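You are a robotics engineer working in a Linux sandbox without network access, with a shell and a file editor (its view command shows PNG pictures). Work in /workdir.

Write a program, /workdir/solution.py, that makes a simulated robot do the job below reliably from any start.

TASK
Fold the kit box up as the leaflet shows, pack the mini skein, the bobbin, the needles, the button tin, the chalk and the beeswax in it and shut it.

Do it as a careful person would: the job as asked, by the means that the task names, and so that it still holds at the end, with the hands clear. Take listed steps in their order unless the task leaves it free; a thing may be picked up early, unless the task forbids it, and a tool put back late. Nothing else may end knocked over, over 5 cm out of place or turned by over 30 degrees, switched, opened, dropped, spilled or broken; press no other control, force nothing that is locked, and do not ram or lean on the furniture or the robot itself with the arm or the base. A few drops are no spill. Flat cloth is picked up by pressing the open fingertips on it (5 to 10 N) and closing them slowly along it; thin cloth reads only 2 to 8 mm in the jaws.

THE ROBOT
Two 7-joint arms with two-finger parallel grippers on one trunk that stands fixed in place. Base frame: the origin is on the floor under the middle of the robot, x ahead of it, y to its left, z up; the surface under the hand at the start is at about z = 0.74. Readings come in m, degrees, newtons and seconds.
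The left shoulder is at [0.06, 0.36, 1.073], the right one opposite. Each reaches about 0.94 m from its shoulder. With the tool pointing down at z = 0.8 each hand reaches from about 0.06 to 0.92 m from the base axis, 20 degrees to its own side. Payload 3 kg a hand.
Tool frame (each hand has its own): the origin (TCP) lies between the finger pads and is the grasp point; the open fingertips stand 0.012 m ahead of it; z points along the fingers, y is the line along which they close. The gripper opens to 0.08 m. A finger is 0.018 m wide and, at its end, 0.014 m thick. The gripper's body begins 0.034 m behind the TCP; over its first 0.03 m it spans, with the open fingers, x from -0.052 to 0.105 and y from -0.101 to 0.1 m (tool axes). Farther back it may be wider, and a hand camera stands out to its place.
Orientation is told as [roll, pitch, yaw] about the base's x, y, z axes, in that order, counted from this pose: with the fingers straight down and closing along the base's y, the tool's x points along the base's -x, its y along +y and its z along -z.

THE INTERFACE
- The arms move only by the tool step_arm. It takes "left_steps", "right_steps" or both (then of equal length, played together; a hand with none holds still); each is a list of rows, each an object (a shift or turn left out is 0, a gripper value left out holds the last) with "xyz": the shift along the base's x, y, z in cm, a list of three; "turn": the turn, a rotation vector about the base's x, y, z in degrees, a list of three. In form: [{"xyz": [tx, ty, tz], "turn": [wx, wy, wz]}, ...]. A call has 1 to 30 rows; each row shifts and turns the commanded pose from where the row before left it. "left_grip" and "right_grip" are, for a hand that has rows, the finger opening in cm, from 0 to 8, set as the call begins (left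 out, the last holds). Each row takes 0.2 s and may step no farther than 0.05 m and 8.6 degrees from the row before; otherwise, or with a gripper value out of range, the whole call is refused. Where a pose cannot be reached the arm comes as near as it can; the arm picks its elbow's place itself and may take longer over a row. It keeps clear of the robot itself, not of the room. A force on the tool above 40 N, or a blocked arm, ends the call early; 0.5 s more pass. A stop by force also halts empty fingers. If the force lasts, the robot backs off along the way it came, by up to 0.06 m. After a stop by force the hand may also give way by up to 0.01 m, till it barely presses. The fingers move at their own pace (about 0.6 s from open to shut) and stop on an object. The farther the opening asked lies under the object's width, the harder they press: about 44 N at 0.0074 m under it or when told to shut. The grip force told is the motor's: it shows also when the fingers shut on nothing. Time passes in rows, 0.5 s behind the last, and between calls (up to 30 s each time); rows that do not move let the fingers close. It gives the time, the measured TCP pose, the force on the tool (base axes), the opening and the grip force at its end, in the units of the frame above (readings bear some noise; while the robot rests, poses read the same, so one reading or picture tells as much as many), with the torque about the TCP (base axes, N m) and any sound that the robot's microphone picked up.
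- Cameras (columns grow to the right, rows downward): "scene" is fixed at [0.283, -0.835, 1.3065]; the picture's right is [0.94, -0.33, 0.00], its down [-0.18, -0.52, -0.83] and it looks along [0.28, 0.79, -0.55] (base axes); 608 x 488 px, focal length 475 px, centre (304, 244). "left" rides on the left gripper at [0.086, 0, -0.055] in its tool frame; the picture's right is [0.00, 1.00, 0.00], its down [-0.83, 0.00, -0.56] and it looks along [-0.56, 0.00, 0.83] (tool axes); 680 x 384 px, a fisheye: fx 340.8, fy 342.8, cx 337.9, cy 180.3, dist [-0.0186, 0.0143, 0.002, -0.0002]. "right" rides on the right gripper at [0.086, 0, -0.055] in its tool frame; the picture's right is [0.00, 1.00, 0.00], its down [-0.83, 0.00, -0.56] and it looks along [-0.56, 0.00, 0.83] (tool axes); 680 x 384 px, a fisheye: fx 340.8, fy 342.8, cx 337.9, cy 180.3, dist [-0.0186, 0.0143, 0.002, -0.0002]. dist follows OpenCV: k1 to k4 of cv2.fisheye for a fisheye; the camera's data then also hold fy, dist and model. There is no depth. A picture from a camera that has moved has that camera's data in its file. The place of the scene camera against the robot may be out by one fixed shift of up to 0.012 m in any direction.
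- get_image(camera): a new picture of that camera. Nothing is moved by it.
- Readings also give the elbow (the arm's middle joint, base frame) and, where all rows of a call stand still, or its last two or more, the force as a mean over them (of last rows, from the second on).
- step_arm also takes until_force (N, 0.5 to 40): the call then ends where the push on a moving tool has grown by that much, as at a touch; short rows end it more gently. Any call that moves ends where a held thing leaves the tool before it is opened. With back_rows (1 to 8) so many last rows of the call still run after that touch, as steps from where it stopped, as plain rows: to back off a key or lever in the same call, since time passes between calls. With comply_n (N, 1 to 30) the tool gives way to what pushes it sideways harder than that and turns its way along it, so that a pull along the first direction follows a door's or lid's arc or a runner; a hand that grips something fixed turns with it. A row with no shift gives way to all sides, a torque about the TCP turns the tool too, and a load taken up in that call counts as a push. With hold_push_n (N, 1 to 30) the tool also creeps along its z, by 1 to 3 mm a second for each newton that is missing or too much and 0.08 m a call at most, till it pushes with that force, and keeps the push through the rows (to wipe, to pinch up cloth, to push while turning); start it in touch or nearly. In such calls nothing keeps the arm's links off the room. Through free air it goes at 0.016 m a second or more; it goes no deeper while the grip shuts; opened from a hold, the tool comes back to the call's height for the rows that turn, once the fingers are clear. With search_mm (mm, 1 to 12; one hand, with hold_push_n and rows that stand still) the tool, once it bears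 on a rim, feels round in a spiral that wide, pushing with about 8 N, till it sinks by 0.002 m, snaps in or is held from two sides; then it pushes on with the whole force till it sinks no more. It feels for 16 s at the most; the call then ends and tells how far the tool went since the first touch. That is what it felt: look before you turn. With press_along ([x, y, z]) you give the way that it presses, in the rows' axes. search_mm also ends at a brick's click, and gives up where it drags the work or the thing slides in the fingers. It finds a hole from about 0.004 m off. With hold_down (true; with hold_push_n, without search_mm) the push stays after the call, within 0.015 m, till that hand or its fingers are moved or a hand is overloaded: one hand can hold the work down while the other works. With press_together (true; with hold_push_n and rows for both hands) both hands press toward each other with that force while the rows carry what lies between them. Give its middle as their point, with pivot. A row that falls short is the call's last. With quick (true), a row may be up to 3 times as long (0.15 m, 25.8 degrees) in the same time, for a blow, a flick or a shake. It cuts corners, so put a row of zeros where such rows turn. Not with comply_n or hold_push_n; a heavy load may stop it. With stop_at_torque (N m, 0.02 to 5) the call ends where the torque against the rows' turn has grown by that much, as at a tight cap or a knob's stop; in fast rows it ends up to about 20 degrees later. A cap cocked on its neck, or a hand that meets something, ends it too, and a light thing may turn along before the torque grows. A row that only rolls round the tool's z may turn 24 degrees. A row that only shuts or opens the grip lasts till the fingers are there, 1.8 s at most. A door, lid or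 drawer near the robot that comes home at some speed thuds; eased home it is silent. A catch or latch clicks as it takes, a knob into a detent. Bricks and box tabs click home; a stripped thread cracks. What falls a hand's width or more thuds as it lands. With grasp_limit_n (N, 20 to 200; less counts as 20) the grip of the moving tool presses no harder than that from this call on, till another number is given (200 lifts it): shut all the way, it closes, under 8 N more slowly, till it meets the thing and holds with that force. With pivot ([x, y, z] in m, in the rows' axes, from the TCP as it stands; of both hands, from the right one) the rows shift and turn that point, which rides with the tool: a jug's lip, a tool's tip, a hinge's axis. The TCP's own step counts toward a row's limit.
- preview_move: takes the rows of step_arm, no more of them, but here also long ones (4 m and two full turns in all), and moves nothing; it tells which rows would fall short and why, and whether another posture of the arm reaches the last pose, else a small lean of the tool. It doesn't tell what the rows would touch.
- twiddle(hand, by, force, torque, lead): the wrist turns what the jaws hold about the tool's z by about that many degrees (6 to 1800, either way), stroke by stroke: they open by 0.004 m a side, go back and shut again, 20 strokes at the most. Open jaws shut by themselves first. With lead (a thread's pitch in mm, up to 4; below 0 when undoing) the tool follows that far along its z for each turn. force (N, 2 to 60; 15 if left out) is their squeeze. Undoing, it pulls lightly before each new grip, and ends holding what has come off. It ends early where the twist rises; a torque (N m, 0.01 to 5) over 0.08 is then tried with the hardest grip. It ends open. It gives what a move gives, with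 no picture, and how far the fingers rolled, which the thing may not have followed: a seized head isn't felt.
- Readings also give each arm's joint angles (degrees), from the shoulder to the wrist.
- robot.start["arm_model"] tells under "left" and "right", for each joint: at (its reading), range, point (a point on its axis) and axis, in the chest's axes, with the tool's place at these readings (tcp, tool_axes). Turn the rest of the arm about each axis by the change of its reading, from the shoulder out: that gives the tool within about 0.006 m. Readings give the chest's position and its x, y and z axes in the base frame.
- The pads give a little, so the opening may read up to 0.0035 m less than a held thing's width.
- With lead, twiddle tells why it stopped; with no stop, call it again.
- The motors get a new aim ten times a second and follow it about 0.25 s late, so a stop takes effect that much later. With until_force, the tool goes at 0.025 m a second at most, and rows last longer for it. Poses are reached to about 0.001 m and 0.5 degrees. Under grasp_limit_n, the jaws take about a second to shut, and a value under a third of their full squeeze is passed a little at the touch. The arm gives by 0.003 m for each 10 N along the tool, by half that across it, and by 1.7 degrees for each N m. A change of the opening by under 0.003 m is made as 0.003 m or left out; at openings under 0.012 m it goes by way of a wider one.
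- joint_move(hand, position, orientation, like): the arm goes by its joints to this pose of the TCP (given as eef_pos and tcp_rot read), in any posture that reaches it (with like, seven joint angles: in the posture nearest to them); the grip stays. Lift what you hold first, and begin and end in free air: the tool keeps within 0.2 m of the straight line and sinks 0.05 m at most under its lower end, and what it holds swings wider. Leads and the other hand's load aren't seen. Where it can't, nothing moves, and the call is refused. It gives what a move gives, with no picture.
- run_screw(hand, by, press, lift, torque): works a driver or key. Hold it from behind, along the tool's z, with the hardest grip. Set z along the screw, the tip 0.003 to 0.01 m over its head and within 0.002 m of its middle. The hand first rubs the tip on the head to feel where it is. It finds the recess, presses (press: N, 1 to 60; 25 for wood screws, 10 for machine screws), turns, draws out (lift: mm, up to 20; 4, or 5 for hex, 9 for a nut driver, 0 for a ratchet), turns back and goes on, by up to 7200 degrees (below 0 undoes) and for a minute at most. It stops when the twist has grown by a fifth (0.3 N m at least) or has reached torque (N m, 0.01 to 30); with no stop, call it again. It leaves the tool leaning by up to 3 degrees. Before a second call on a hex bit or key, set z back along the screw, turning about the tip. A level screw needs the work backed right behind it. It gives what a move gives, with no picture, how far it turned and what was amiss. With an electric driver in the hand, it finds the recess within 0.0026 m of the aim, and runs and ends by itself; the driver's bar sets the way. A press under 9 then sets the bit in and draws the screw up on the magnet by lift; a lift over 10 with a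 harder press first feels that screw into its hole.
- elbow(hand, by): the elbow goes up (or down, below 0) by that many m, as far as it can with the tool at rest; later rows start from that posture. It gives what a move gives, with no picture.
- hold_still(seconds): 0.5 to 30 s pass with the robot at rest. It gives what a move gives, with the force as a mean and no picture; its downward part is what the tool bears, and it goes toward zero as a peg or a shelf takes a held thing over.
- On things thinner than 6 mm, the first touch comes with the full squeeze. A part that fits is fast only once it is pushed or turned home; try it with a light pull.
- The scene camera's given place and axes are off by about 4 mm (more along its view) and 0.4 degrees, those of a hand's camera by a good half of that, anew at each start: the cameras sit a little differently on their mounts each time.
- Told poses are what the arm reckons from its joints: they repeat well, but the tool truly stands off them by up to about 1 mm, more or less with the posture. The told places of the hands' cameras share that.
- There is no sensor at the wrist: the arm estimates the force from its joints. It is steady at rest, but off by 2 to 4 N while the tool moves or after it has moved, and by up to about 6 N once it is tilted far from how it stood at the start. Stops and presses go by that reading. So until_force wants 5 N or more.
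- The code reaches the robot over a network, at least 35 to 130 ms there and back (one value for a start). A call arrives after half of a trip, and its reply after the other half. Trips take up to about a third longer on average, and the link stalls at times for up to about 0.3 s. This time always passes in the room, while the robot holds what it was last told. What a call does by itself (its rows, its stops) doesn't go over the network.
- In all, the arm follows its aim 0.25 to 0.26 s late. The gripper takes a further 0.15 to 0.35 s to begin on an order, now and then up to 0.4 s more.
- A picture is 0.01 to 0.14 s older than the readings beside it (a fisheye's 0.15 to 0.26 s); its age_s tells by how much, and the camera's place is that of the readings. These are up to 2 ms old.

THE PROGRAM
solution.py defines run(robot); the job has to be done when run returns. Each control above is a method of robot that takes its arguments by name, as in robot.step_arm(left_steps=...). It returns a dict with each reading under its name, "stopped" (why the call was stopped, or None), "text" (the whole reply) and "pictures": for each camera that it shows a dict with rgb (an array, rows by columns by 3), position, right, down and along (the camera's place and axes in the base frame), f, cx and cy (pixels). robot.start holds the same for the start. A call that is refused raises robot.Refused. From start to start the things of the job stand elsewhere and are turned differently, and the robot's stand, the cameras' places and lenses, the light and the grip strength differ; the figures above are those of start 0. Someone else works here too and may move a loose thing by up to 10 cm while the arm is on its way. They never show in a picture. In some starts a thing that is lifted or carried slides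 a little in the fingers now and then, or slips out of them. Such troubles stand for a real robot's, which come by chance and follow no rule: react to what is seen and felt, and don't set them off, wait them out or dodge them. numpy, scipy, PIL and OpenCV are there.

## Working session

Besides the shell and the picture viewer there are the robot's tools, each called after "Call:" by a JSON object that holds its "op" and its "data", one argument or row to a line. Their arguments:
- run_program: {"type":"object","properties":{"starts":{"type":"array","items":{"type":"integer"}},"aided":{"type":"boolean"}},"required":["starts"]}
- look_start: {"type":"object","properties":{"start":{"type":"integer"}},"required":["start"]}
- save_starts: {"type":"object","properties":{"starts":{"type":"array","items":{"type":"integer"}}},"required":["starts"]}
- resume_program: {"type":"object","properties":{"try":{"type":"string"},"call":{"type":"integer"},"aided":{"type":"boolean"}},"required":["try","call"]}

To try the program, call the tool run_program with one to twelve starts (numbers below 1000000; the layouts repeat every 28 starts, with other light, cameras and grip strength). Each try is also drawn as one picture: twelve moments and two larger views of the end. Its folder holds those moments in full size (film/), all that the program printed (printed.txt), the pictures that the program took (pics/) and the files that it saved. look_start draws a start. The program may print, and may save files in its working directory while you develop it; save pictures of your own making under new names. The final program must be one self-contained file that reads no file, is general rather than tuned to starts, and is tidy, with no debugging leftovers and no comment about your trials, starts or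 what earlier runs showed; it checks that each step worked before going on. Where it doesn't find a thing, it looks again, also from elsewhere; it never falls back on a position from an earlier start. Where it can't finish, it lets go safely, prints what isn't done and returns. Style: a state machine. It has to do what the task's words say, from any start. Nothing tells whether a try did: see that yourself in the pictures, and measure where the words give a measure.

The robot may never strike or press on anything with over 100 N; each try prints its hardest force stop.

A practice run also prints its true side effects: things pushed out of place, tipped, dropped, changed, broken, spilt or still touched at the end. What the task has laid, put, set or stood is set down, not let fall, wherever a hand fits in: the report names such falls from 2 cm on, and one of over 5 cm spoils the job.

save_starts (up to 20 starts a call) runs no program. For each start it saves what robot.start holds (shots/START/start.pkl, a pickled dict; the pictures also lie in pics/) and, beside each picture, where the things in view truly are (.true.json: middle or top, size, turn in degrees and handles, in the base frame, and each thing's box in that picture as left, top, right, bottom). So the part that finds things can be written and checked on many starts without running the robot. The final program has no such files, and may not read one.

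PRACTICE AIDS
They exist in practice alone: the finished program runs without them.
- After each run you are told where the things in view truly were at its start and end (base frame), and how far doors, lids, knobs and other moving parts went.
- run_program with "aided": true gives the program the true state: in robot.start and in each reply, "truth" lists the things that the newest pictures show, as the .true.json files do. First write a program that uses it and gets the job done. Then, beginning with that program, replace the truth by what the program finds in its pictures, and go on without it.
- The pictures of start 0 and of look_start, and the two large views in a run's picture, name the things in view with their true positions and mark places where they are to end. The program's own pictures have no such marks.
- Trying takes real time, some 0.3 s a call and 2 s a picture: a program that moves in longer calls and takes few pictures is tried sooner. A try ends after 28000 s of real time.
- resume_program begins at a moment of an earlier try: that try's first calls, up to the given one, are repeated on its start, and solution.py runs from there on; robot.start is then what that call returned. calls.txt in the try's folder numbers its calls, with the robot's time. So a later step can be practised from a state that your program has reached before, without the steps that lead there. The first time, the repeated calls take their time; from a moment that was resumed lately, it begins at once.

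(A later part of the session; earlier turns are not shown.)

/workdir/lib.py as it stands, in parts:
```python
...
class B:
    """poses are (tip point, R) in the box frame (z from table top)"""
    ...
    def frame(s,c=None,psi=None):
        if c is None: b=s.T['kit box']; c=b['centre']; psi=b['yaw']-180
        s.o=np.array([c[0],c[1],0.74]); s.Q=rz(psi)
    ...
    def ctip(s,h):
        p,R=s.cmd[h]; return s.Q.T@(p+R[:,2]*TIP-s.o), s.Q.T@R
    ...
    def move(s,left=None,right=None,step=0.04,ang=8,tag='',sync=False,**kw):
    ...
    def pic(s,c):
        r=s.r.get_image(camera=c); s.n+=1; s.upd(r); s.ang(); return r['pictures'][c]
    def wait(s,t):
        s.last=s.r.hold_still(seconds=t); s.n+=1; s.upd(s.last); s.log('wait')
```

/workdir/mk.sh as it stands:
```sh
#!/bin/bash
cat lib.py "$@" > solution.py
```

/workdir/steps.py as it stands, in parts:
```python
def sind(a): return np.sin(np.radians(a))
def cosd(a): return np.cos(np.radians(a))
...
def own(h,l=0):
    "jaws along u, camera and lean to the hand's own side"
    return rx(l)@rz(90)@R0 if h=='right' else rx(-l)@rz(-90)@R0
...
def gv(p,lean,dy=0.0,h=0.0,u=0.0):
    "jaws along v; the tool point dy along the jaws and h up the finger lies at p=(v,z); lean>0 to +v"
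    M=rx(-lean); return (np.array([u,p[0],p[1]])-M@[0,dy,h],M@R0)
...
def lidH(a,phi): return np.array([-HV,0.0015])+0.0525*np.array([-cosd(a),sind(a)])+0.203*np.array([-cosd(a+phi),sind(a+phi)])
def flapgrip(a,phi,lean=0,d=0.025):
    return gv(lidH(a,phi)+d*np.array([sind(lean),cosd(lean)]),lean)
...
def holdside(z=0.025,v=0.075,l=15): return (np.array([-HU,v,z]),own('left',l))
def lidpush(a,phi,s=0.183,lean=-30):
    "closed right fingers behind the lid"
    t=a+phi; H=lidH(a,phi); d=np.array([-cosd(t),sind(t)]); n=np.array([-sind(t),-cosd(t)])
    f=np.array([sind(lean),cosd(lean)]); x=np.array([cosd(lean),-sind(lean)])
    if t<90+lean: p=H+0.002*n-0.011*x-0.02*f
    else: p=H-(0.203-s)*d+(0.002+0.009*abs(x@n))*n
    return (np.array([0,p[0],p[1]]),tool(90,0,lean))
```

Call:
{"op": "resume_program", "data": {
  "try": "042_start5",
  "call": 195,
  "aided": true
}}

```text
start 5: the program ran to its end; ended at 608 s after 8 calls; force stops 1, the hardest at 47 N; side effects: kit lid is still touched; kit right side is still touched; picture: runs/043_start5/film.png
truly, at the start (base frame, m): kit box middle [0.52, -0.049, 0.741], turned -178.0 degrees; mini skein middle [0.419, 0.186, 0.75], turned 85.0 degrees; kit box inside top [0.52, -0.051, 0.743], turned -178.0 degrees; bobbin middle [0.54, 0.451, 0.75], turned 163.0 degrees; needles middle [0.577, 0.351, 0.748], turned 84.0 degrees; button tin middle [0.641, 0.221, 0.749], turned 156.0 degrees; chalk middle [0.461, 0.264, 0.748], turned 158.0 degrees; beeswax middle [0.628, 0.452, 0.748], turned 153.0 degrees; kit box front wall middle [0.516, 0.084, 0.741], turned to -0.0 degrees (shut 90.0, open 0.0); kit box wall top middle [0.516, 0.114, 0.741], turned to -0.0 degrees (shut 90.0,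 open 0.0); kit box inner wall middle [0.515, 0.143, 0.741], turned to 0.0 degrees (shut 90.0, open 0.0); kit box left front ear middle [0.644, 0.087, 0.741], turned to -0.0 degrees (shut 90.0, open 0.0); kit box left side middle [0.648, -0.046, 0.741], turned to 0.0 degrees (shut 90.0, open 0.0); kit box right front ear middle [0.389, 0.08, 0.741], turned to -0.0 degrees (shut 90.0, open 0.0); kit box right side middle [0.392, -0.053, 0.741], turned to 0.0 degrees (shut 90.0, open 0.0); kit box back wall middle [0.524, -0.182, 0.741], turned to -0.0 degrees (shut 90.0, open 0.0)
truly, at the end (base frame, m): kit box middle [0.526, 0.042, 0.742], turned -176.0 degrees; mini skein middle [0.419, 0.186, 0.75], turned 85.0 degrees; kit box inside top [0.526, 0.04, 0.743], turned -176.0 degrees; bobbin middle [0.54, 0.451, 0.75], turned 163.0 degrees; needles middle [0.577, 0.351, 0.748], turned 84.0 degrees; button tin middle [0.641, 0.221, 0.749], turned 156.0 degrees; beeswax middle [0.628, 0.452, 0.748], turned 153.0 degrees; kit box lid flap middle [0.528, 0.016, 0.952], turned to 93.0 degrees (shut 90.0, open 0.0); kit box right side middle [0.425, 0.034, 0.768], turned to 89.7 degrees (shut 90.0, open 0.0); kit box inner wall middle [0.518, 0.141, 0.77], turned to 104.5 degrees (shut 90.0, open 0.0); kit box front wall middle [0.518, 0.148, 0.768], turned to 89.7 degrees (shut 90.0, open 0.0); kit box wall top middle [0.518, 0.145, 0.796], turned to 74.4 degrees (shut 90.0, open 0.0); kit box right lid wing middle [0.435, -0.037, 0.867], turned to 90.7 degrees (shut 90.0, open 0.0); kit box lid middle [0.533, -0.05, 0.874], turned to 65.5 degrees (shut 90.0, open 0.0); kit box right back ear middle [0.461, -0.064, 0.768], turned to 95.6 degrees (shut 90.0, open 0.0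); kit box left lid wing middle [0.627, -0.022, 0.867], turned to 94.2 degrees (shut 90.0, open 0.0)
truly, parts that move: kit box front wall turns from 90 (shut) to 0 (open) degrees: -0 at the start, -0 to 89.7 on the way, 89.7 at the end; kit box wall top turns from 90 (shut) to 0 (open) degrees: -0 at the start, -0 to 74.6 on the way, 74.4 at the end; kit box inner wall turns from 90 (shut) to 0 (open) degrees: 0 at the start, 0 to 104.5 on the way, 104.5 at the end; kit box left front ear turns from 90 (shut) to 0 (open) degrees: -0 at the start, -0 to -0 on the way, -0 at the end; kit box left side turns from 90 (shut) to 0 (open) degrees: 0 at the start, 0 to 90.8 on the way, 90.8 at the end; kit box right front ear turns from 90 (shut) to 0 (open) degrees: -0 at the start, -0 to -0 on the way, -0 at the end; kit box right side turns from 90 (shut) to 0 (open) degrees: 0 at the start, 0 to 89.8 on the way, 89.7 at the end; kit box back wall turns from 90 (shut) to 0 (open) degrees: -0 at the start, -0 to 52.2 on the way, 52.2 at the end
#1  R -49.6,-335.2,4.0 F-0,-2,1 w79.5 || -0,0,2 y-178 t0 RS=90 RBE=92 FW=90 WT=75 IW=104 LW=93 RW=91 FL=92
#2 sq R -49.5,-319.9,3.2 F1.1,-14.5,1.8 w80.1 || -0,4,2 y-178 t0 RS=90 RBE=92 FW=90 WT=75 IW=104 LW=93 RW=91 FL=94
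#3 10 R -49.4,-315.4,46.7 F1,-12,2 w80.1 || -0,4,2 y-178 t0 RS=90 RBE=92 FW=90 WT=75 IW=104 BW=8 LID=2 LW=93 RW=91 FL=94
#4 40 R -48.5,-263.0,180.3 F1,-8,6 w80.1 || -0,4,2 y-177 t0 LS=89 RS=90 RBE=92 FW=90 WT=75 IW=104 LID=12 LW=93 RW=91 FL=94
#5 60 R -48.8,-181.8,229.2 F1,-4,5 w79.8 || 1,2,2 y-177 t0 LS=89 RS=90 RBE=92 FW=90 WT=75 IW=104 LID=51 LW=93 RW=91 FL=93
     || 1,2,2 y-177 t0 LS=89 RS=90 RBE=92 FW=90 WT=75 IW=104 BW=20 LID=52 LW=93 RW=91 FL=93
#7 90 R -49.6,-58.5,253.6 F0,-3,2 w79.5 || -0,1,2 y-177 t0 LS=89 RS=90 RBE=92 FW=90 WT=75 IW=104 BW=45 LID=59 LW=93 RW=91 FL=93
#8 130 R -42.6,-7.3,229.3 F1,-2,1 w79.8 STOP in row 6 (right hand): the force on the tool passed  || 3,10,2 y-176 t0 LS=91 RS=90 RBE=96 FW=90 WT=74 IW=104 BW=52 LID=65 LW=94 RW=91 FL=93
DONE early
```

```bash
cd /workdir
cat > e.py <<'EOF'
def main(robot):
    b=B(robot); b.frame([0.5232,0.032],2.2)
    U=-0.05
    def pad(a,phi,pre,h,lean):
        H=lidH(a,phi); t=a+phi; H=H-(pre-0.0015)*np.array([-cosd(t),sind(t)])
        return gv(H,lean,-0.04,h,u=U)
    b.move(right=[gv((-0.375,0.03),0,-0.04,u=U),gv((-0.375,0.005),0,-0.04,u=U)],step=0.02)
    b.move(right=[pad(0,0,-0.004,-0.001,0)]+[pad(0,0,0.004,-0.001,0)]*3,step=0.004,tag='sq')
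    b.move(right=[pad(a,0,0.004,-0.001,0) for a in np.linspace(0,15,6)],step=0.02,tag='15')
    b.move(right=[pad(a,0,np.interp(a,[15,40],[0.004,0.001]),np.interp(a,[15,40],[-0.001,0.004]),np.interp(a,[15,40],[0,-25])) for a in np.linspace(15,40,8)],step=0.02,tag='40')
    b.move(right=[pad(a,3,np.interp(a,[40,60],[0.001,0.0]),np.interp(a,[40,60],[0.004,0.02]),-25) for a in np.linspace(40,60,6)],step=0.02,tag='60')
    def top(a,phi,s,lean):
        t=a+phi; d=np.array([-cosd(t),sind(t)]); n=np.array([-sind(t),-cosd(t)])
        return gv(lidH(a,phi)-(0.203-s)*d+0.0015*n,lean,-0.04,0,u=U)
    b.move(right=[top(a,4,0.183,-25) for a in (65,70,80,90,90,90)],step=0.02,tag='90'); b.pic('scene'); b.wait(3)
    b.move(right=[top(a,4,0.183,-25) for a in (80,70,60)]+[top(50,4,0.2,-25),top(40,4,0.22,-25),top(40,4,0.3,-25)],step=0.02,tag='off'); b.pic('scene')
    p,R=lidpush(12,0)
    b.move(right=[(p+[0,-0.05,0.14],R),(p+[0,-0.05,0],R),(p,R)],right_grip=0,tag='under')
    b.move(right=[lidpush(a,5) for a in range(15,86,10)],step=0.02,tag='90')
    b.move(right=[lidpush(88,2,s,-35) for s in (0.16,0.1,0.045,0.045,0.045)],step=0.02,tag='low'); b.pic('scene')
    for f in (15,30,45):
        b.move(right=[lidpush(90,f,0.045,-35)]*3,step=0.005,tag=f'{f}')
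    b.pic('scene')
EOF
./mk.sh steps.py e.py
```

```text
(no output)
```

Call:
{"op": "resume_program", "data": {
  "try": "042_start5",
  "call": 195,
  "aided": true
}}

```text
start 5: the program ran to its end; ended at 632 s after 18 calls; force stops 0; side effects: kit lid is still touched; kit right side is still touched; picture: runs/044_start5/film.png
truly, at the start (base frame, m): kit box middle [0.52, -0.049, 0.741], turned -178.0 degrees; mini skein middle [0.419, 0.186, 0.75], turned 85.0 degrees; kit box inside top [0.52, -0.051, 0.743], turned -178.0 degrees; bobbin middle [0.54, 0.451, 0.75], turned 163.0 degrees; needles middle [0.577, 0.351, 0.748], turned 84.0 degrees; button tin middle [0.641, 0.221, 0.749], turned 156.0 degrees; chalk middle [0.461, 0.264, 0.748], turned 158.0 degrees; beeswax middle [0.628, 0.452, 0.748], turned 153.0 degrees; kit box front wall middle [0.516, 0.084, 0.741], turned to -0.0 degrees (shut 90.0, open 0.0); kit box wall top middle [0.516, 0.114, 0.741], turned to -0.0 degrees (shut 90.0, open 0.0); kit box inner wall middle [0.515, 0.143, 0.741], turned to 0.0 degrees (shut 90.0, open 0.0); kit box left front ear middle [0.644, 0.087, 0.741], turned to -0.0 degrees (shut 90.0, open 0.0); kit box left side middle [0.648, -0.046, 0.741], turned to 0.0 degrees (shut 90.0, open 0.0); kit box right front ear middle [0.389, 0.08, 0.741], turned to -0.0 degrees (shut 90.0, open 0.0); kit box right side middle [0.392, -0.053, 0.741], turned to 0.0 degrees (shut 90.0, open 0.0); kit box back wall middle [0.524, -0.182, 0.741], turned to -0.0 degrees (shut 90.0, open 0.0)
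truly, at the end (base frame, m): kit box middle [0.525, 0.038, 0.741], turned -176.0 degrees; mini skein middle [0.419, 0.186, 0.75], turned 85.0 degrees; kit box lid middle [0.529, -0.018, 0.871], turned to 55.7 degrees (shut 90.0, open 0.0); kit box right side middle [0.424, 0.031, 0.768], turned to 90.0 degrees (shut 90.0, open 0.0); kit box back wall middle [0.533, -0.075, 0.767], turned to 73.7 degrees (shut 90.0, open 0.0); kit box inner wall middle [0.517, 0.138, 0.77], turned to 104.4 degrees (shut 90.0, open 0.0); kit box front wall middle [0.517, 0.145, 0.768], turned to 89.7 degrees (shut 90.0, open 0.0); kit box wall top middle [0.517, 0.142, 0.795], turned to 74.5 degrees (shut 90.0, open 0.0); kit box right back ear middle [0.459, -0.062, 0.768], turned to 105.1 degrees (shut 90.0, open 0.0); kit box left back ear middle [0.607, -0.045, 0.768], turned to 118.1 degrees (shut 90.0, open 0.0); kit box right lid wing middle [0.431, -0.007, 0.86], turned to 89.1 degrees (shut 90.0, open 0.0); kit box left lid wing middle [0.624, 0.007, 0.86], turned to 90.9 degrees (shut 90.0, open 0.0); kit box lid flap middle [0.523, 0.062, 0.934], turned to 92.6 degrees (shut 90.0, open 0.0); kit box left side middle [0.626, 0.046, 0.768], turned to 90.0 degrees (shut 90.0, open 0.0); kit box leaflet middle [0.901, -0.031, 0.873], turned -82.0 degrees
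truly, parts that move: kit box front wall turns from 90 (shut) to 0 (open) degrees: -0 at the start, -0 to 89.7 on the way, 89.7 at the end; kit box wall top turns from 90 (shut) to 0 (open) degrees: -0 at the start, -0 to 74.6 on the way, 74.5 at the end; kit box inner wall turns from 90 (shut) to 0 (open) degrees: 0 at the start, 0 to 104.4 on the way, 104.4 at the end; kit box left front ear turns from 90 (shut) to 0 (open) degrees: -0 at the start, -0 to -0 on the way, -0 at the end; kit box left side turns from 90 (shut) to 0 (open) degrees: 0 at the start, 0 to 90 on the way, 90 at the end; kit box right front ear turns from 90 (shut) to 0 (open) degrees: -0 at the start, -0 to -0 on the way, -0 at the end; kit box right side turns from 90 (shut) to 0 (open) degrees: 0 at the start, 0 to 90 on the way, 90 at the end; kit box back wall turns from 90 (shut) to 0 (open) degrees: -0 at the start, -0 to 73.7 on the way, 73.7 at the end
#1  R -49.9,-334.8,4.3 F-1,-2,1 w79.5 || -0,0,2 y-178 t0 LS=89 RS=90 LBE=90 RBE=92 FW=90 WT=75 IW=104 LW=93 RW=91 FL=92
#2 sq R -49.9,-321.8,3.2 F0.5,-9.7,3.5 w80.1 || -0,2,2 y-178 t0 LS=89 RS=90 LBE=90 RBE=92 FW=90 WT=75 IW=104 LW=93 RW=91 FL=92
#3 15 R -50.1,-312.8,67.3 F1,-9,1 w80.1 || -0,2,2 y-178 t0 LS=89 RS=90 LBE=90 RBE=92 FW=90 WT=75 IW=104 BW=13 LID=2 LW=93 RW=91 FL=92
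#4 40 R -49.0,-265.9,180.4 F1,-7,4 w80.1 || -0,2,2 y-178 t0 LS=89 RS=90 LBE=90 RBE=92 FW=90 WT=75 IW=104 BW=30 LID=11 LW=93 RW=91 FL=93
#5 60 R -49.5,-181.2,228.7 F2,-4,4 w79.8 || -0,2,2 y-178 t0 LS=89 RS=90 LBE=90 RBE=92 FW=90 WT=75 IW=104 BW=18 LID=54 LW=93 RW=91 FL=101
#6 90 R -50.2,-58.9,253.5 F0.3,-2.2,1.6 w79.5 || -0,0,1 y-178 t0 LS=89 RS=90 LBE=90 RBE=92 FW=90 WT=75 IW=104 BW=43 LID=61 LW=93 RW=91 FL=93
     || -0,0,2 y-178 t0 LS=89 RS=90 LBE=90 RBE=92 FW=90 WT=75 IW=104 BW=43 LID=61 LW=93 RW=91 FL=93
#8 wait L -101.6,74.9,25.2 F-1.9,-1.8,2.9 w2.8 R -50.2,-58.9,253.6 F0.1,-2.3,1.6 w79.5 || -0,0,1 y-178 t0 LS=89 RS=90 LBE=90 RBE=92 FW=90 WT=74 IW=104 BW=43 LID=60 LW=93 RW=91 FL=93
#9 off R -50.5,-327.4,259.3 F-0,-1,-0 w79.5 || -0,0,2 y-178 t0 LS=89 RS=90 LBE=90 RBE=92 FW=90 WT=74 IW=104 BW=1 LID=23 LW=93 RW=91 FL=93
     || -0,0,2 y-178 t0 LS=89 RS=90 LBE=90 RBE=92 FW=90 WT=74 IW=104 BW=1 LID=23 RW=91 FL=93
#11 under R -0.2,-356.7,29.2 F-1,-1,0 || -0,0,2 y-178 t0 LS=89 RS=90 RBE=92 FW=90 WT=74 IW=104 BW=1 LID=23 LW=93 RW=91 FL=93
#12 90 R -0.1,-122.0,237.0 F-1,-3,1 || -0,0,2 y-178 t0 LS=89 RS=90 RBE=92 FW=90 WT=74 IW=104 BW=49 LID=49 LW=93 RW=91 FL=93
#13 low R -0.8,-118.3,99.6 F0.2,-2.0,1.8 || -0,1,2 y-178 t0 RS=90 LBE=90 RBE=92 FW=90 WT=74 IW=104 BW=54 LID=61 LW=93 RW=91 FL=93
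     || -0,0,2 y-178 t0 LS=89 RS=90 LBE=90 RBE=92 FW=90 WT=74 IW=104 BW=54 LID=60 LW=93 RW=91 FL=93
#15 15 R -0.0,-102.8,100.1 F-0.0,-1.5,1.0 || 1,1,2 y-177 t0 LS=89 RS=90 LBE=90 RBE=92 FW=90 WT=74 IW=104 BW=65 LID=57 LW=93 RW=91 FL=93
#16 30 R 3.3,-94.0,99.5 F3.7,-11.9,7.9 || 1,6,1 y-176 t0 LS=89 RS=90 LBE=97 RBE=96 FW=90 WT=74 IW=104 BW=67 LID=57 LW=92 RW=90 FL=93
#17 45 R 3.4,-83.0,97.6 F-1.2,-15.3,25.9 || 2,6,1 y-176 t0 LS=90 RS=90 LBE=118 RBE=105 FW=90 WT=74 IW=104 BW=74 LID=56 LW=90 RW=89 FL=93
     || 2,6,1 y-176 t0 LS=90 RS=90 LBE=118 RBE=105 FW=90 WT=74 IW=104 BW=74 LID=56 LW=90 RW=89 FL=93
```

```bash
cd /workdir
cat > e.py <<'EOF'
def main(robot):
    b=B(robot); b.frame([0.5232,0.032],2.2)
    p,R=flapgrip(0,0)
    b.move(right=[(p,R)]*5,right_grip=0,tag='pinch')
    G=lambda a:flapgrip(a,0,min(a,20+0.42*a),0.026)
    b.move(right=[G(a) for a in np.linspace(0,75,16)[1:]]+[G(75)]*2,step=0.02,tag='a75')
    b.wait(10)
    b.move(right=[G(a) for a in np.linspace(70,30,9)],step=0.02,tag='a30')
    b.move(right=[G(30)]*3+[flapgrip(30,0,20,0.09)],right_grip=4,tag='free')
    b.pic('scene')
    p,R=lidpush(7,0)
    b.move(right=[(p+[0,-0.05,0.2],R),(p+[0,-0.05,0.01],R),(p+[0,0,0.01],R)],right_grip=0,tag='under')
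    b.move(right=[lidpush(a,3) for a in range(15,46,10)],step=0.02,tag='45')
    b.move(right=[lidpush(a,3) for a in range(55,86,10)],step=0.02,tag='90')
    b.move(right=[lidpush(88,3,s,-35) for s in (0.16,0.1,0.035,0.035,0.035)],step=0.02,tag='low'); b.pic('scene')
    for f in (15,30,45,60):
        b.move(right=[lidpush(93,f,0.035,-35)]*3,step=0.005,tag=f'{f}')
    b.pic('scene')
EOF
./mk.sh steps.py e.py
```

```text
(no output)
```

Call:
{"op": "resume_program", "data": {
  "try": "042_start5",
  "call": 195,
  "aided": true
}}

```text
start 5: the program ran to its end; ended at 641 s after 17 calls; force stops 0; side effects: kit lid is still touched; kit right side is still touched; kit flap is still touched; picture: runs/045_start5/film.png
truly, at the start (base frame, m): kit box middle [0.52, -0.049, 0.741], turned -178.0 degrees; mini skein middle [0.419, 0.186, 0.75], turned 85.0 degrees; kit box inside top [0.52, -0.051, 0.743], turned -178.0 degrees; bobbin middle [0.54, 0.451, 0.75], turned 163.0 degrees; needles middle [0.577, 0.351, 0.748], turned 84.0 degrees; button tin middle [0.641, 0.221, 0.749], turned 156.0 degrees; chalk middle [0.461, 0.264, 0.748], turned 158.0 degrees; beeswax middle [0.628, 0.452, 0.748], turned 153.0 degrees; kit box front wall middle [0.516, 0.084, 0.741], turned to -0.0 degrees (shut 90.0, open 0.0); kit box wall top middle [0.516, 0.114, 0.741], turned to -0.0 degrees (shut 90.0, open 0.0); kit box inner wall middle [0.515, 0.143, 0.741], turned to 0.0 degrees (shut 90.0, open 0.0); kit box left front ear middle [0.644, 0.087, 0.741], turned to -0.0 degrees (shut 90.0, open 0.0); kit box left side middle [0.648, -0.046, 0.741], turned to 0.0 degrees (shut 90.0, open 0.0); kit box right front ear middle [0.389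, 0.08, 0.741], turned to -0.0 degrees (shut 90.0, open 0.0); kit box right side middle [0.392, -0.053, 0.741], turned to 0.0 degrees (shut 90.0, open 0.0); kit box back wall middle [0.524, -0.182, 0.741], turned to -0.0 degrees (shut 90.0, open 0.0)
truly, at the end (base frame, m): kit box middle [0.525, 0.037, 0.741], turned -176.0 degrees; mini skein middle [0.419, 0.186, 0.75], turned 85.0 degrees; kit box back wall middle [0.533, -0.069, 0.768], turned to 90.7 degrees (shut 90.0, open 0.0); kit box lid middle [0.528, 0.004, 0.866], turned to 44.8 degrees (shut 90.0, open 0.0); kit box right side middle [0.424, 0.03, 0.768], turned to 89.7 degrees (shut 90.0, open 0.0); kit box right back ear middle [0.46, -0.067, 0.768], turned to 97.2 degrees (shut 90.0, open 0.0); kit box left back ear middle [0.605, -0.057, 0.768], turned to 97.0 degrees (shut 90.0, open 0.0); kit box inner wall middle [0.518, 0.137, 0.77], turned to 104.5 degrees (shut 90.0, open 0.0); kit box front wall middle [0.518, 0.144, 0.768], turned to 89.7 degrees (shut 90.0, open 0.0); kit box wall top middle [0.518, 0.14, 0.795], turned to 74.5 degrees (shut 90.0, open 0.0); kit box right lid wing middle [0.43, 0.015, 0.853], turned to 90.8 degrees (shut 90.0, open 0.0); kit box left lid wing middle [0.622, 0.028, 0.853], turned to 93.0 degrees (shut 90.0, open 0.0); kit box left side middle [0.627, 0.044, 0.768], turned to 89.3 degrees (shut 90.0, open 0.0); kit box lid flap middle [0.522, 0.092, 0.921], turned to 89.3 degrees (shut 90.0, open 0.0); kit box leaflet middle [0.901, -0.031, 0.873], turned -82.0 degrees
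truly, parts that move: kit box front wall turns from 90 (shut) to 0 (open) degrees: -0 at the start, -0 to 89.7 on the way, 89.7 at the end; kit box wall top turns from 90 (shut) to 0 (open) degrees: -0 at the start, -0 to 74.6 on the way, 74.5 at the end; kit box inner wall turns from 90 (shut) to 0 (open) degrees: 0 at the start, 0 to 104.5 on the way, 104.5 at the end; kit box left front ear turns from 90 (shut) to 0 (open) degrees: -0 at the start, -0 to -0 on the way, -0 at the end; kit box left side turns from 90 (shut) to 0 (open) degrees: 0 at the start, 0 to 89.4 on the way, 89.3 at the end; kit box right front ear turns from 90 (shut) to 0 (open) degrees: -0 at the start, -0 to -0 on the way, -0 at the end; kit box right side turns from 90 (shut) to 0 (open) degrees: 0 at the start, 0 to 89.9 on the way, 89.7 at the end; kit box back wall turns from 90 (shut) to 0 (open) degrees: -0 at the start, -0 to 90.7 on the way, 90.7 at the end
#1 pinch R -0.3,-362.1,25.7 F0.1,-2.0,0.7 w2.5 || -0,0,2 y-178 t0 LS=89 RS=90 LBE=90 RBE=92 FW=90 WT=75 IW=104 LW=93 RW=91 FL=90
#3 a75 R -0.6,-151.8,263.7 F-1.8,-4.5,1.3 w2.5 || -0,1,2 y-178 t0 LS=89 RS=90 LBE=90 RBE=92 FW=90 WT=75 IW=104 BW=67 LID=11 LW=93 RW=91 FL=64
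#4 wait L -101.5,75.2,24.8 F-1.7,0.0,2.7 w2.5 R -0.6,-151.8,263.7 F-1.8,-4.5,1.3 w2.5 || -0,1,2 y-178 t0 LS=89 RS=90 LBE=90 RBE=92 FW=90 WT=74 IW=104 BW=67 LID=11 LW=93 RW=91 FL=64
#5 a30 R -0.7,-314.8,151.4 F-1,-3,1 w2.5 || -0,0,2 y-178 t0 LS=89 RS=90 LBE=90 RBE=92 FW=90 WT=74 IW=104 BW=27 LID=4 LW=93 RW=91 FL=89
#6 free R -0.5,-296.8,213.5 F-1,-2,1 w39.5 || -0,0,2 y-178 t0 LS=89 RS=90 LBE=90 RBE=92 FW=90 WT=74 IW=104 BW=6 LW=93 RW=91 FL=89
     || -0,0,2 y-178 t0 LS=89 RS=90 RBE=92 FW=90 WT=74 IW=104 BW=6 LW=93 RW=91 FL=89
#8 under R 0.4,-361.2,17.8 F1,-1,1 || -0,1,2 y-178 t0 LS=89 RS=90 RBE=92 FW=90 WT=74 IW=104 BW=8 LW=93 RW=91 FL=89
#9 45 R -0.2,-282.0,165.9 F0,-5,3 || -0,1,2 y-178 t0 LS=89 RS=90 RBE=92 FW=90 WT=74 IW=104 BW=41 LID=7 LW=93 RW=91 FL=89
#10 90 R 0.6,-127.5,236.6 F1,-1,0 || -0,0,2 y-178 t0 LS=89 RS=90 RBE=92 FW=90 WT=74 IW=104 BW=79 LID=11 LW=93 RW=91 FL=89
#11 low R 0.3,-117.7,88.8 F-0.4,-2.2,0.5 || 1,1,2 y-177 t0 RS=90 LBE=90 RBE=92 FW=90 WT=74 IW=104 BW=85 LID=8 LW=93 RW=91 FL=89
     || 1,1,2 y-177 t0 LS=89 RS=90 LBE=90 RBE=92 FW=90 WT=74 IW=104 BW=85 LID=8 LW=93 RW=91 FL=89
#13 15 R 0.3,-102.2,89.3 F0.8,-4.1,0.8 || 1,2,1 y-177 t0 LS=89 RS=90 LBE=91 RBE=92 FW=90 WT=74 IW=104 BW=90 LID=14 LW=93 RW=91 FL=89
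#14 30 R 0.9,-91.7,86.2 F2.0,-4.8,0.1 || 1,3,2 y-177 t0 LS=89 RS=90 LBE=92 RBE=92 FW=90 WT=74 IW=104 BW=91 LID=28 LW=93 RW=91 FL=89
#15 45 R 0.9,-81.6,80.2 F0.7,-4.9,0.8 || 1,3,2 y-177 t0 LS=89 RS=90 LBE=92 RBE=92 FW=90 WT=74 IW=104 BW=90 LID=45 LW=93 RW=91 FL=89
#16 60 R 2.4,-79.1,79.5 F-2.5,-11.6,19.4 || 2,5,1 y-176 t0 LS=89 RS=90 LBE=97 RBE=97 FW=90 WT=74 IW=104 BW=91 LID=45 LW=93 RW=91 FL=89
     || 2,5,1 y-176 t0 LS=89 RS=90 LBE=97 RBE=97 FW=90 WT=74 IW=104 BW=91 LID=45 LW=93 RW=91 FL=89
```

```bash
cd /workdir; tail -4 runs/045_start5/calls.txt
cat > e.py <<'EOF'
def main(robot):
    b=B(robot); b.frame([0.524,0.033],2.6)
    b.move(right=[lidpush(91,45,0.04,-20),lidpush(91,48,0.05,-15),lidpush(91,50,0.06,-10)]+[lidpush(91,50,0.06,-10)]*2,step=0.01,tag='50'); b.pic('scene')
    b.move(left=[holdside()]*3+[holdside(0.05,0.1),holdside(0.07,0.14),holdside(0.12,0.3)],left_grip=4,tag='free')
    for f,s in ((60,0.08),(70,0.1),(75,0.1),(80,0.1),(85,0.1),(90,0.1)):
        b.move(right=[lidpush(90,f,s,-10)]*3,step=0.01,tag=f'{f}')
    b.wait(10); b.pic('scene')
    p,R=b.ctip('right')
    b.move(right=[(p+[0,-0.1,0.15],R),(p+[0.1,-0.2,0.2],R)],tag='off'); b.wait(2); b.wait(10); b.pic('scene')
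EOF
./mk.sh steps.py e.py
```

```text
209 637.6 s step_arm
210 639.3 s step_arm
211 640.8 s step_arm
212 640.9 s get_image
```

Call:
{"op": "resume_program", "data": {
  "try": "045_start5",
  "call": 210,
  "aided": true
}}

```text
start 5: the program ran to its end; ended at 680 s after 15 calls; force stops 0; side effects: none; picture: runs/046_start5/film.png
truly, at the start (base frame, m): kit box middle [0.52, -0.049, 0.741], turned -178.0 degrees; mini skein middle [0.419, 0.186, 0.75], turned 85.0 degrees; kit box inside top [0.52, -0.051, 0.743], turned -178.0 degrees; bobbin middle [0.54, 0.451, 0.75], turned 163.0 degrees; needles middle [0.577, 0.351, 0.748], turned 84.0 degrees; button tin middle [0.641, 0.221, 0.749], turned 156.0 degrees; chalk middle [0.461, 0.264, 0.748], turned 158.0 degrees; beeswax middle [0.628, 0.452, 0.748], turned 153.0 degrees; kit box front wall middle [0.516, 0.084, 0.741], turned to -0.0 degrees (shut 90.0, open 0.0); kit box wall top middle [0.516, 0.114, 0.741], turned to -0.0 degrees (shut 90.0, open 0.0); kit box inner wall middle [0.515, 0.143, 0.741], turned to 0.0 degrees (shut 90.0, open 0.0); kit box left front ear middle [0.644, 0.087, 0.741], turned to -0.0 degrees (shut 90.0, open 0.0); kit box left side middle [0.648, -0.046, 0.741], turned to 0.0 degrees (shut 90.0, open 0.0); kit box right front ear middle [0.389, 0.08, 0.741], turned to -0.0 degrees (shut 90.0, open 0.0); kit box right side middle [0.392, -0.053, 0.741], turned to 0.0 degrees (shut 90.0, open 0.0); kit box back wall middle [0.524, -0.182, 0.741], turned to -0.0 degrees (shut 90.0, open 0.0)
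truly, at the end (base frame, m): kit box middle [0.519, 0.113, 0.741], turned -177.0 degrees; mini skein middle [0.415, 0.232, 0.75], turned 84.0 degrees; kit box inside top [0.519, 0.111, 0.743], turned -177.0 degrees; button tin middle [0.641, 0.221, 0.749], turned 156.0 degrees; kit box wall top middle [0.513, 0.216, 0.795], turned to 74.5 degrees (shut 90.0, open 0.0); kit box front wall middle [0.512, 0.219, 0.768], turned to 89.7 degrees (shut 90.0, open 0.0); kit box inner wall middle [0.513, 0.212, 0.77], turned to 104.5 degrees (shut 90.0, open 0.0); kit box lid flap middle [0.524, 0.018, 0.981], turned to 91.1 degrees (shut 90.0, open 0.0); kit box left lid wing middle [0.621, 0.011, 0.884], turned to 92.9 degrees (shut 90.0, open 0.0); kit box lid middle [0.526, -0.016, 0.883], turned to 46.6 degrees (shut 90.0, open 0.0); kit box right side middle [0.417, 0.107, 0.768], turned to 89.7 degrees (shut 90.0, open 0.0); kit box right lid wing middle [0.428, 0.0, 0.884], turned to 90.7 degrees (shut 90.0, open 0.0); kit box left back ear middle [0.597, 0.013, 0.768], turned to 88.7 degrees (shut 90.0, open 0.0); kit box back wall middle [0.526, -0.011, 0.762], turned to 50.2 degrees (shut 90.0, open 0.0); kit box left side middle [0.62, 0.119, 0.768], turned to 89.2 degrees (shut 90.0, open 0.0); kit box right back ear middle [0.453, 0.005, 0.768], turned to 89.6 degrees (shut 90.0, open 0.0)
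truly, parts that move: kit box front wall turns from 90 (shut) to 0 (open) degrees: -0 at the start, -0 to 89.7 on the way, 89.7 at the end; kit box wall top turns from 90 (shut) to 0 (open) degrees: -0 at the start, -0 to 74.6 on the way, 74.5 at the end; kit box inner wall turns from 90 (shut) to 0 (open) degrees: 0 at the start, 0 to 104.5 on the way, 104.5 at the end; kit box left front ear turns from 90 (shut) to 0 (open) degrees: -0 at the start, -0 to -0 on the way, -0 at the end; kit box left side turns from 90 (shut) to 0 (open) degrees: 0 at the start, 0 to 89.4 on the way, 89.2 at the end; kit box right front ear turns from 90 (shut) to 0 (open) degrees: -0 at the start, -0 to -0 on the way, -0 at the end; kit box right side turns from 90 (shut) to 0 (open) degrees: 0 at the start, 0 to 89.9 on the way, 89.7 at the end; kit box back wall turns from 90 (shut) to 0 (open) degrees: -0 at the start, -0 to 90.8 on the way, 50.2 at the end
#1 50 R 1.3,-65.4,96.7 F2.6,-12.3,2.4 || 3,8,2 y-174 t0 LS=89 RS=90 LBE=99 RBE=99 FW=90 WT=74 IW=104 BW=91 LID=44 LW=93 RW=91 FL=91
     || 3,8,2 y-174 t0 LS=89 RS=90 LBE=99 RBE=99 FW=90 WT=74 IW=104 BW=91 LID=44 LW=93 RW=91 FL=91
#3 free L -102.5,299.0,120.3 F-0,-2,2 w39.8 || 0,33,1 y-176 t0 LS=89 RS=90 LBE=91 RBE=92 FW=90 WT=74 IW=104 BW=87 LID=33 LW=93 RW=91 FL=93
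#4 60 R -0.4,-38.6,98.1 F-0.3,-2.3,0.6 || -0,63,1 y-177 t0 LS=89 RS=90 LBE=90 RBE=92 FW=90 WT=74 IW=104 BW=84 LID=32 LW=93 RW=91 FL=93
#5 70 R -0.3,-13.1,91.9 F-0.3,-2.5,1.7 || -1,76,1 y-176 t0 LS=89 RS=90 LBE=90 RBE=92 FW=90 WT=74 IW=104 BW=90 LID=35 LW=93 RW=91 FL=93
#6 75 R 0.2,-9.6,83.7 F0.9,-2.1,3.3 || -1,77,1 y-176 t0 LS=89 RS=90 LBE=90 RBE=92 FW=90 WT=74 IW=104 BW=90 LID=44 LW=93 RW=91 FL=93
#7 80 R -0.4,-6.6,74.6 F0.2,-0.8,4.5 || -1,77,1 y-176 t0 LS=89 RS=90 LBE=90 RBE=92 FW=90 WT=74 IW=104 BW=90 LID=57 LW=93 RW=91 FL=93
#8 85 R -0.4,-5.1,66.8 F0.2,-0.9,4.2 || -1,77,1 y-176 t0 LS=89 RS=90 LBE=90 RBE=92 FW=90 WT=74 IW=104 BW=90 LID=71 LW=93 RW=91 FL=93
#9 90 R -0.2,-3.7,62.4 F-0.8,-1.9,10.9 || -1,77,1 y-176 t0 LS=89 RS=90 LBE=90 RBE=92 FW=90 WT=74 IW=104 BW=90 LID=78 LW=93 RW=91 FL=93
#10 wait L -102.2,299.2,120.4 F-0.4,-1.4,2.1 w39.8 R -0.0,-3.8,62.4 F-0.5,-2.1,10.9 || -1,77,1 y-176 t0 LS=89 RS=90 LBE=90 RBE=92 FW=90 WT=74 IW=104 BW=90 LID=78 LW=93 RW=91 FL=93
     || -1,77,1 y-176 t0 LS=89 RS=90 LBE=90 RBE=92 FW=90 WT=74 IW=104 BW=90 LID=78 LW=93 RW=91 FL=93
#12 off R 99.1,-205.2,257.5 F-0,-1,0 || -1,80,1 y-177 t0 LS=89 RS=90 LBE=89 RBE=90 FW=90 WT=74 IW=104 BW=50 LID=47 LW=93 RW=91 FL=91
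#13 wait L -101.7,299.1,120.2 F-0.4,-1.7,2.9 w39.8 R 99.1,-205.1,257.3 F-0.1,-1.4,0.4 || -1,80,1 y-177 t0 LS=89 RS=90 LBE=89 RBE=90 FW=90 WT=74 IW=104 BW=50 LID=47 LW=93 RW=91 FL=91
#14 wait L -101.7,299.1,120.2 F-0.4,-1.7,2.9 w39.8 R 99.1,-205.1,257.3 F-0.0,-1.4,0.4 || -1,80,1 y-177 t0 LS=89 RS=90 LBE=89 RBE=90 FW=90 WT=74 IW=104 BW=50 LID=47 LW=93 RW=91 FL=91
     || -1,80,1 y-177 t0 LS=89 RS=90 LBE=89 RBE=90 FW=90 WT=74 IW=104 BW=50 LID=47 LW=93 RW=91 FL=91
```

```bash
cd /workdir; sed -n 196,204p runs/045_start5/calls.txt | tr '\n' ';'
cat > e.py <<'EOF'
def main(robot):
    b=B(robot); b.frame([0.5232,0.032],2.2)
    Hs=lambda z=0.04,v=0.062:holdside(z,v,33)
    b.move(left=[holdside()]*2+[Hs()],left_grip=3); b.move(left=[Hs()]*4,left_grip=0,tag='pinch')
    p,R=lidpush(7,0)
    b.move(right=[(p+[0,-0.05,0.2],R),(p+[0,-0.05,0.01],R),(p+[0,0,0.01],R)],right_grip=0,tag='under')
    b.move(right=[lidpush(a,3) for a in range(15,86,10)],step=0.02,tag='90')
    b.move(right=[lidpush(88,3,s,-35) for s in (0.16,0.1,0.05,0.05,0.05)],step=0.02,tag='low')
    b.move(right=[lidpush(92,f,0.05,np.interp(f,[10,50],[-35,-10])) for f in (10,20,30,40,50,50,50)],step=0.005,tag='50')
    b.pic('scene')
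    b.move(left=[Hs()]*2+[Hs(0.065,0.08),Hs(0.075,0.125),(np.array([-0.03,0.135,0.06]),own('left',25)),(np.array([0,0.122,0.035]),own('left',25))],left_grip=2,tag='fence')
    for f,s in ((60,0.055),(70,0.06),(75,0.07),(80,0.08),(85,0.09),(90,0.1),(92,0.1)):
        b.move(right=[lidpush(90,f,s,-10)]*3,step=0.01,tag=f'{f}')
    b.wait(10); b.pic('scene')
    p,R=b.ctip('right')
    b.move(right=[(p+[0,0,0.02],R)]*2,step=0.005,tag='off')
    b.move(right=[(p+[0,-0.1,0.15],R),(p+[0.1,-0.2,0.2],R)],tag='off'); b.wait(10); b.pic('scene')
EOF
./mk.sh steps.py e.py
```

```text
196 595.4 s step_arm;197 602.0 s step_arm;198 603.0 s step_arm;199 613.7 s hold_still;200 617.9 s step_arm;201 620.4 s step_arm;202 620.5 s get_image;203 625.2 s step_arm;204 628.1 s step_arm;
```

Call:
{"op": "resume_program", "data": {
  "try": "045_start5",
  "call": 202,
  "aided": true
}}

```text
start 5: the program ran to its end; ended at 642 s after 8 calls; force stops 0; side effects: kit lid is still touched; picture: runs/047_start5/film.png
truly, at the start (base frame, m): kit box middle [0.52, -0.049, 0.741], turned -178.0 degrees; mini skein middle [0.419, 0.186, 0.75], turned 85.0 degrees; kit box inside top [0.52, -0.051, 0.743], turned -178.0 degrees; bobbin middle [0.54, 0.451, 0.75], turned 163.0 degrees; needles middle [0.577, 0.351, 0.748], turned 84.0 degrees; button tin middle [0.641, 0.221, 0.749], turned 156.0 degrees; chalk middle [0.461, 0.264, 0.748], turned 158.0 degrees; beeswax middle [0.628, 0.452, 0.748], turned 153.0 degrees; kit box front wall middle [0.516, 0.084, 0.741], turned to -0.0 degrees (shut 90.0, open 0.0); kit box wall top middle [0.516, 0.114, 0.741], turned to -0.0 degrees (shut 90.0, open 0.0); kit box inner wall middle [0.515, 0.143, 0.741], turned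 to 0.0 degrees (shut 90.0, open 0.0); kit box left front ear middle [0.644, 0.087, 0.741], turned to -0.0 degrees (shut 90.0, open 0.0); kit box left side middle [0.648, -0.046, 0.741], turned to 0.0 degrees (shut 90.0, open 0.0); kit box right front ear middle [0.389, 0.08, 0.741], turned to -0.0 degrees (shut 90.0, open 0.0); kit box right side middle [0.392, -0.053, 0.741], turned to 0.0 degrees (shut 90.0, open 0.0); kit box back wall middle [0.524, -0.182, 0.741], turned to -0.0 degrees (shut 90.0, open 0.0)
truly, at the end (base frame, m): kit box middle [0.522, 0.041, 0.741], turned -176.0 degrees; mini skein middle [0.419, 0.186, 0.75], turned 85.0 degrees; kit box lid middle [0.525, 0.008, 0.865], turned to 45.6 degrees (shut 90.0, open 0.0); kit box back wall middle [0.53, -0.065, 0.768], turned to 90.5 degrees (shut 90.0, open 0.0); kit box right side middle [0.421, 0.034, 0.768], turned to 90.1 degrees (shut 90.0, open 0.0); kit box right lid wing middle [0.427, 0.018, 0.852], turned to 89.8 degrees (shut 90.0, open 0.0); kit box right back ear middle [0.457, -0.066, 0.768], turned to 92.0 degrees (shut 90.0, open 0.0); kit box wall top middle [0.515, 0.144, 0.795], turned to 74.5 degrees (shut 90.0, open 0.0); kit box left back ear middle [0.602, -0.057, 0.768], turned to 91.0 degrees (shut 90.0, open 0.0); kit box inner wall middle [0.515, 0.14, 0.77], turned to 104.5 degrees (shut 90.0, open 0.0); kit box front wall middle [0.515, 0.147, 0.768], turned to 89.7 degrees (shut 90.0, open 0.0); kit box left lid wing middle [0.619, 0.032, 0.852], turned to 93.0 degrees (shut 90.0, open 0.0); kit box left side middle [0.624, 0.048, 0.768], turned to 89.3 degrees (shut 90.0, open 0.0); kit box lid flap middle [0.519, 0.096, 0.92], turned to 89.4 degrees (shut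 90.0, open 0.0); kit box leaflet middle [0.901, -0.031, 0.873], turned -82.0 degrees
truly, parts that move: kit box front wall turns from 90 (shut) to 0 (open) degrees: -0 at the start, -0 to 89.7 on the way, 89.7 at the end; kit box wall top turns from 90 (shut) to 0 (open) degrees: -0 at the start, -0 to 74.6 on the way, 74.5 at the end; kit box inner wall turns from 90 (shut) to 0 (open) degrees: 0 at the start, 0 to 104.5 on the way, 104.5 at the end; kit box left front ear turns from 90 (shut) to 0 (open) degrees: -0 at the start, -0 to -0 on the way, -0 at the end; kit box left side turns from 90 (shut) to 0 (open) degrees: 0 at the start, 0 to 89.4 on the way, 89.3 at the end; kit box right front ear turns from 90 (shut) to 0 (open) degrees: -0 at the start, -0 to -0 on the way, -0 at the end; kit box right side turns from 90 (shut) to 0 (open) degrees: 0 at the start, 0 to 90.2 on the way, 90.1 at the end; kit box back wall turns from 90 (shut) to 0 (open) degrees: -0 at the start, -0 to 90.5 on the way, 90.5 at the end
#1  L -101.5,62.1,40.0 F-1,-2,3 w29.7 || -0,0,1 y-178 t0 LS=89 RS=90 RBE=92 FW=90 WT=74 IW=104 BW=6 LW=93 RW=91 FL=89
#2 pinch L -101.4,62.1,40.1 F-0.8,-0.6,3.3 w2.5 || -0,0,2 y-178 t0 LS=89 RS=90 RBE=92 FW=90 WT=74 IW=104 BW=6 LW=93 RW=91 FL=89
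#3 under R 1.3,-363.5,18.3 F2,-8,1 || -0,2,2 y-178 t0 LS=89 RS=90 RBE=92 FW=90 WT=74 IW=104 BW=6 LW=93 RW=91 FL=89
#4 90 R 0.3,-127.6,236.2 F-0,-2,0 || -1,0,2 y-178 t0 LS=89 RS=90 RBE=92 FW=90 WT=74 IW=104 BW=79 LID=11 LW=93 RW=91 FL=89
#5 low R -0.0,-117.4,103.4 F-0.3,-2.6,0.6 || -0,1,2 y-178 t0 RS=90 LBE=90 RBE=92 FW=90 WT=74 IW=104 BW=84 LID=9 LW=93 RW=91 FL=89
#6 50 R 0.9,-70.2,89.8 F-1.0,-3.9,2.5 || 1,3,2 y-177 t0 LS=89 RS=90 LBE=91 RBE=92 FW=90 WT=74 IW=104 BW=90 LID=50 LW=93 RW=91
     || 1,3,2 y-177 t0 LS=89 RS=90 LBE=91 RBE=92 FW=90 WT=74 IW=104 BW=90 LID=50 LW=93 RW=91 FL=89
#8 fence L -102.9,70.0,56.3 F-2,-4,3 w19.6 STOP in row 4 (left hand): the arm was blocked (hand on s [the left forearm leant on something, up to 85 N] || -1,8,1 y-176 t0 LS=89 RS=90 LBE=91 RBE=92 FW=90 WT=74 IW=104 BW=90 LID=46 LW=93 RW=90 FL=89
DONE early
```

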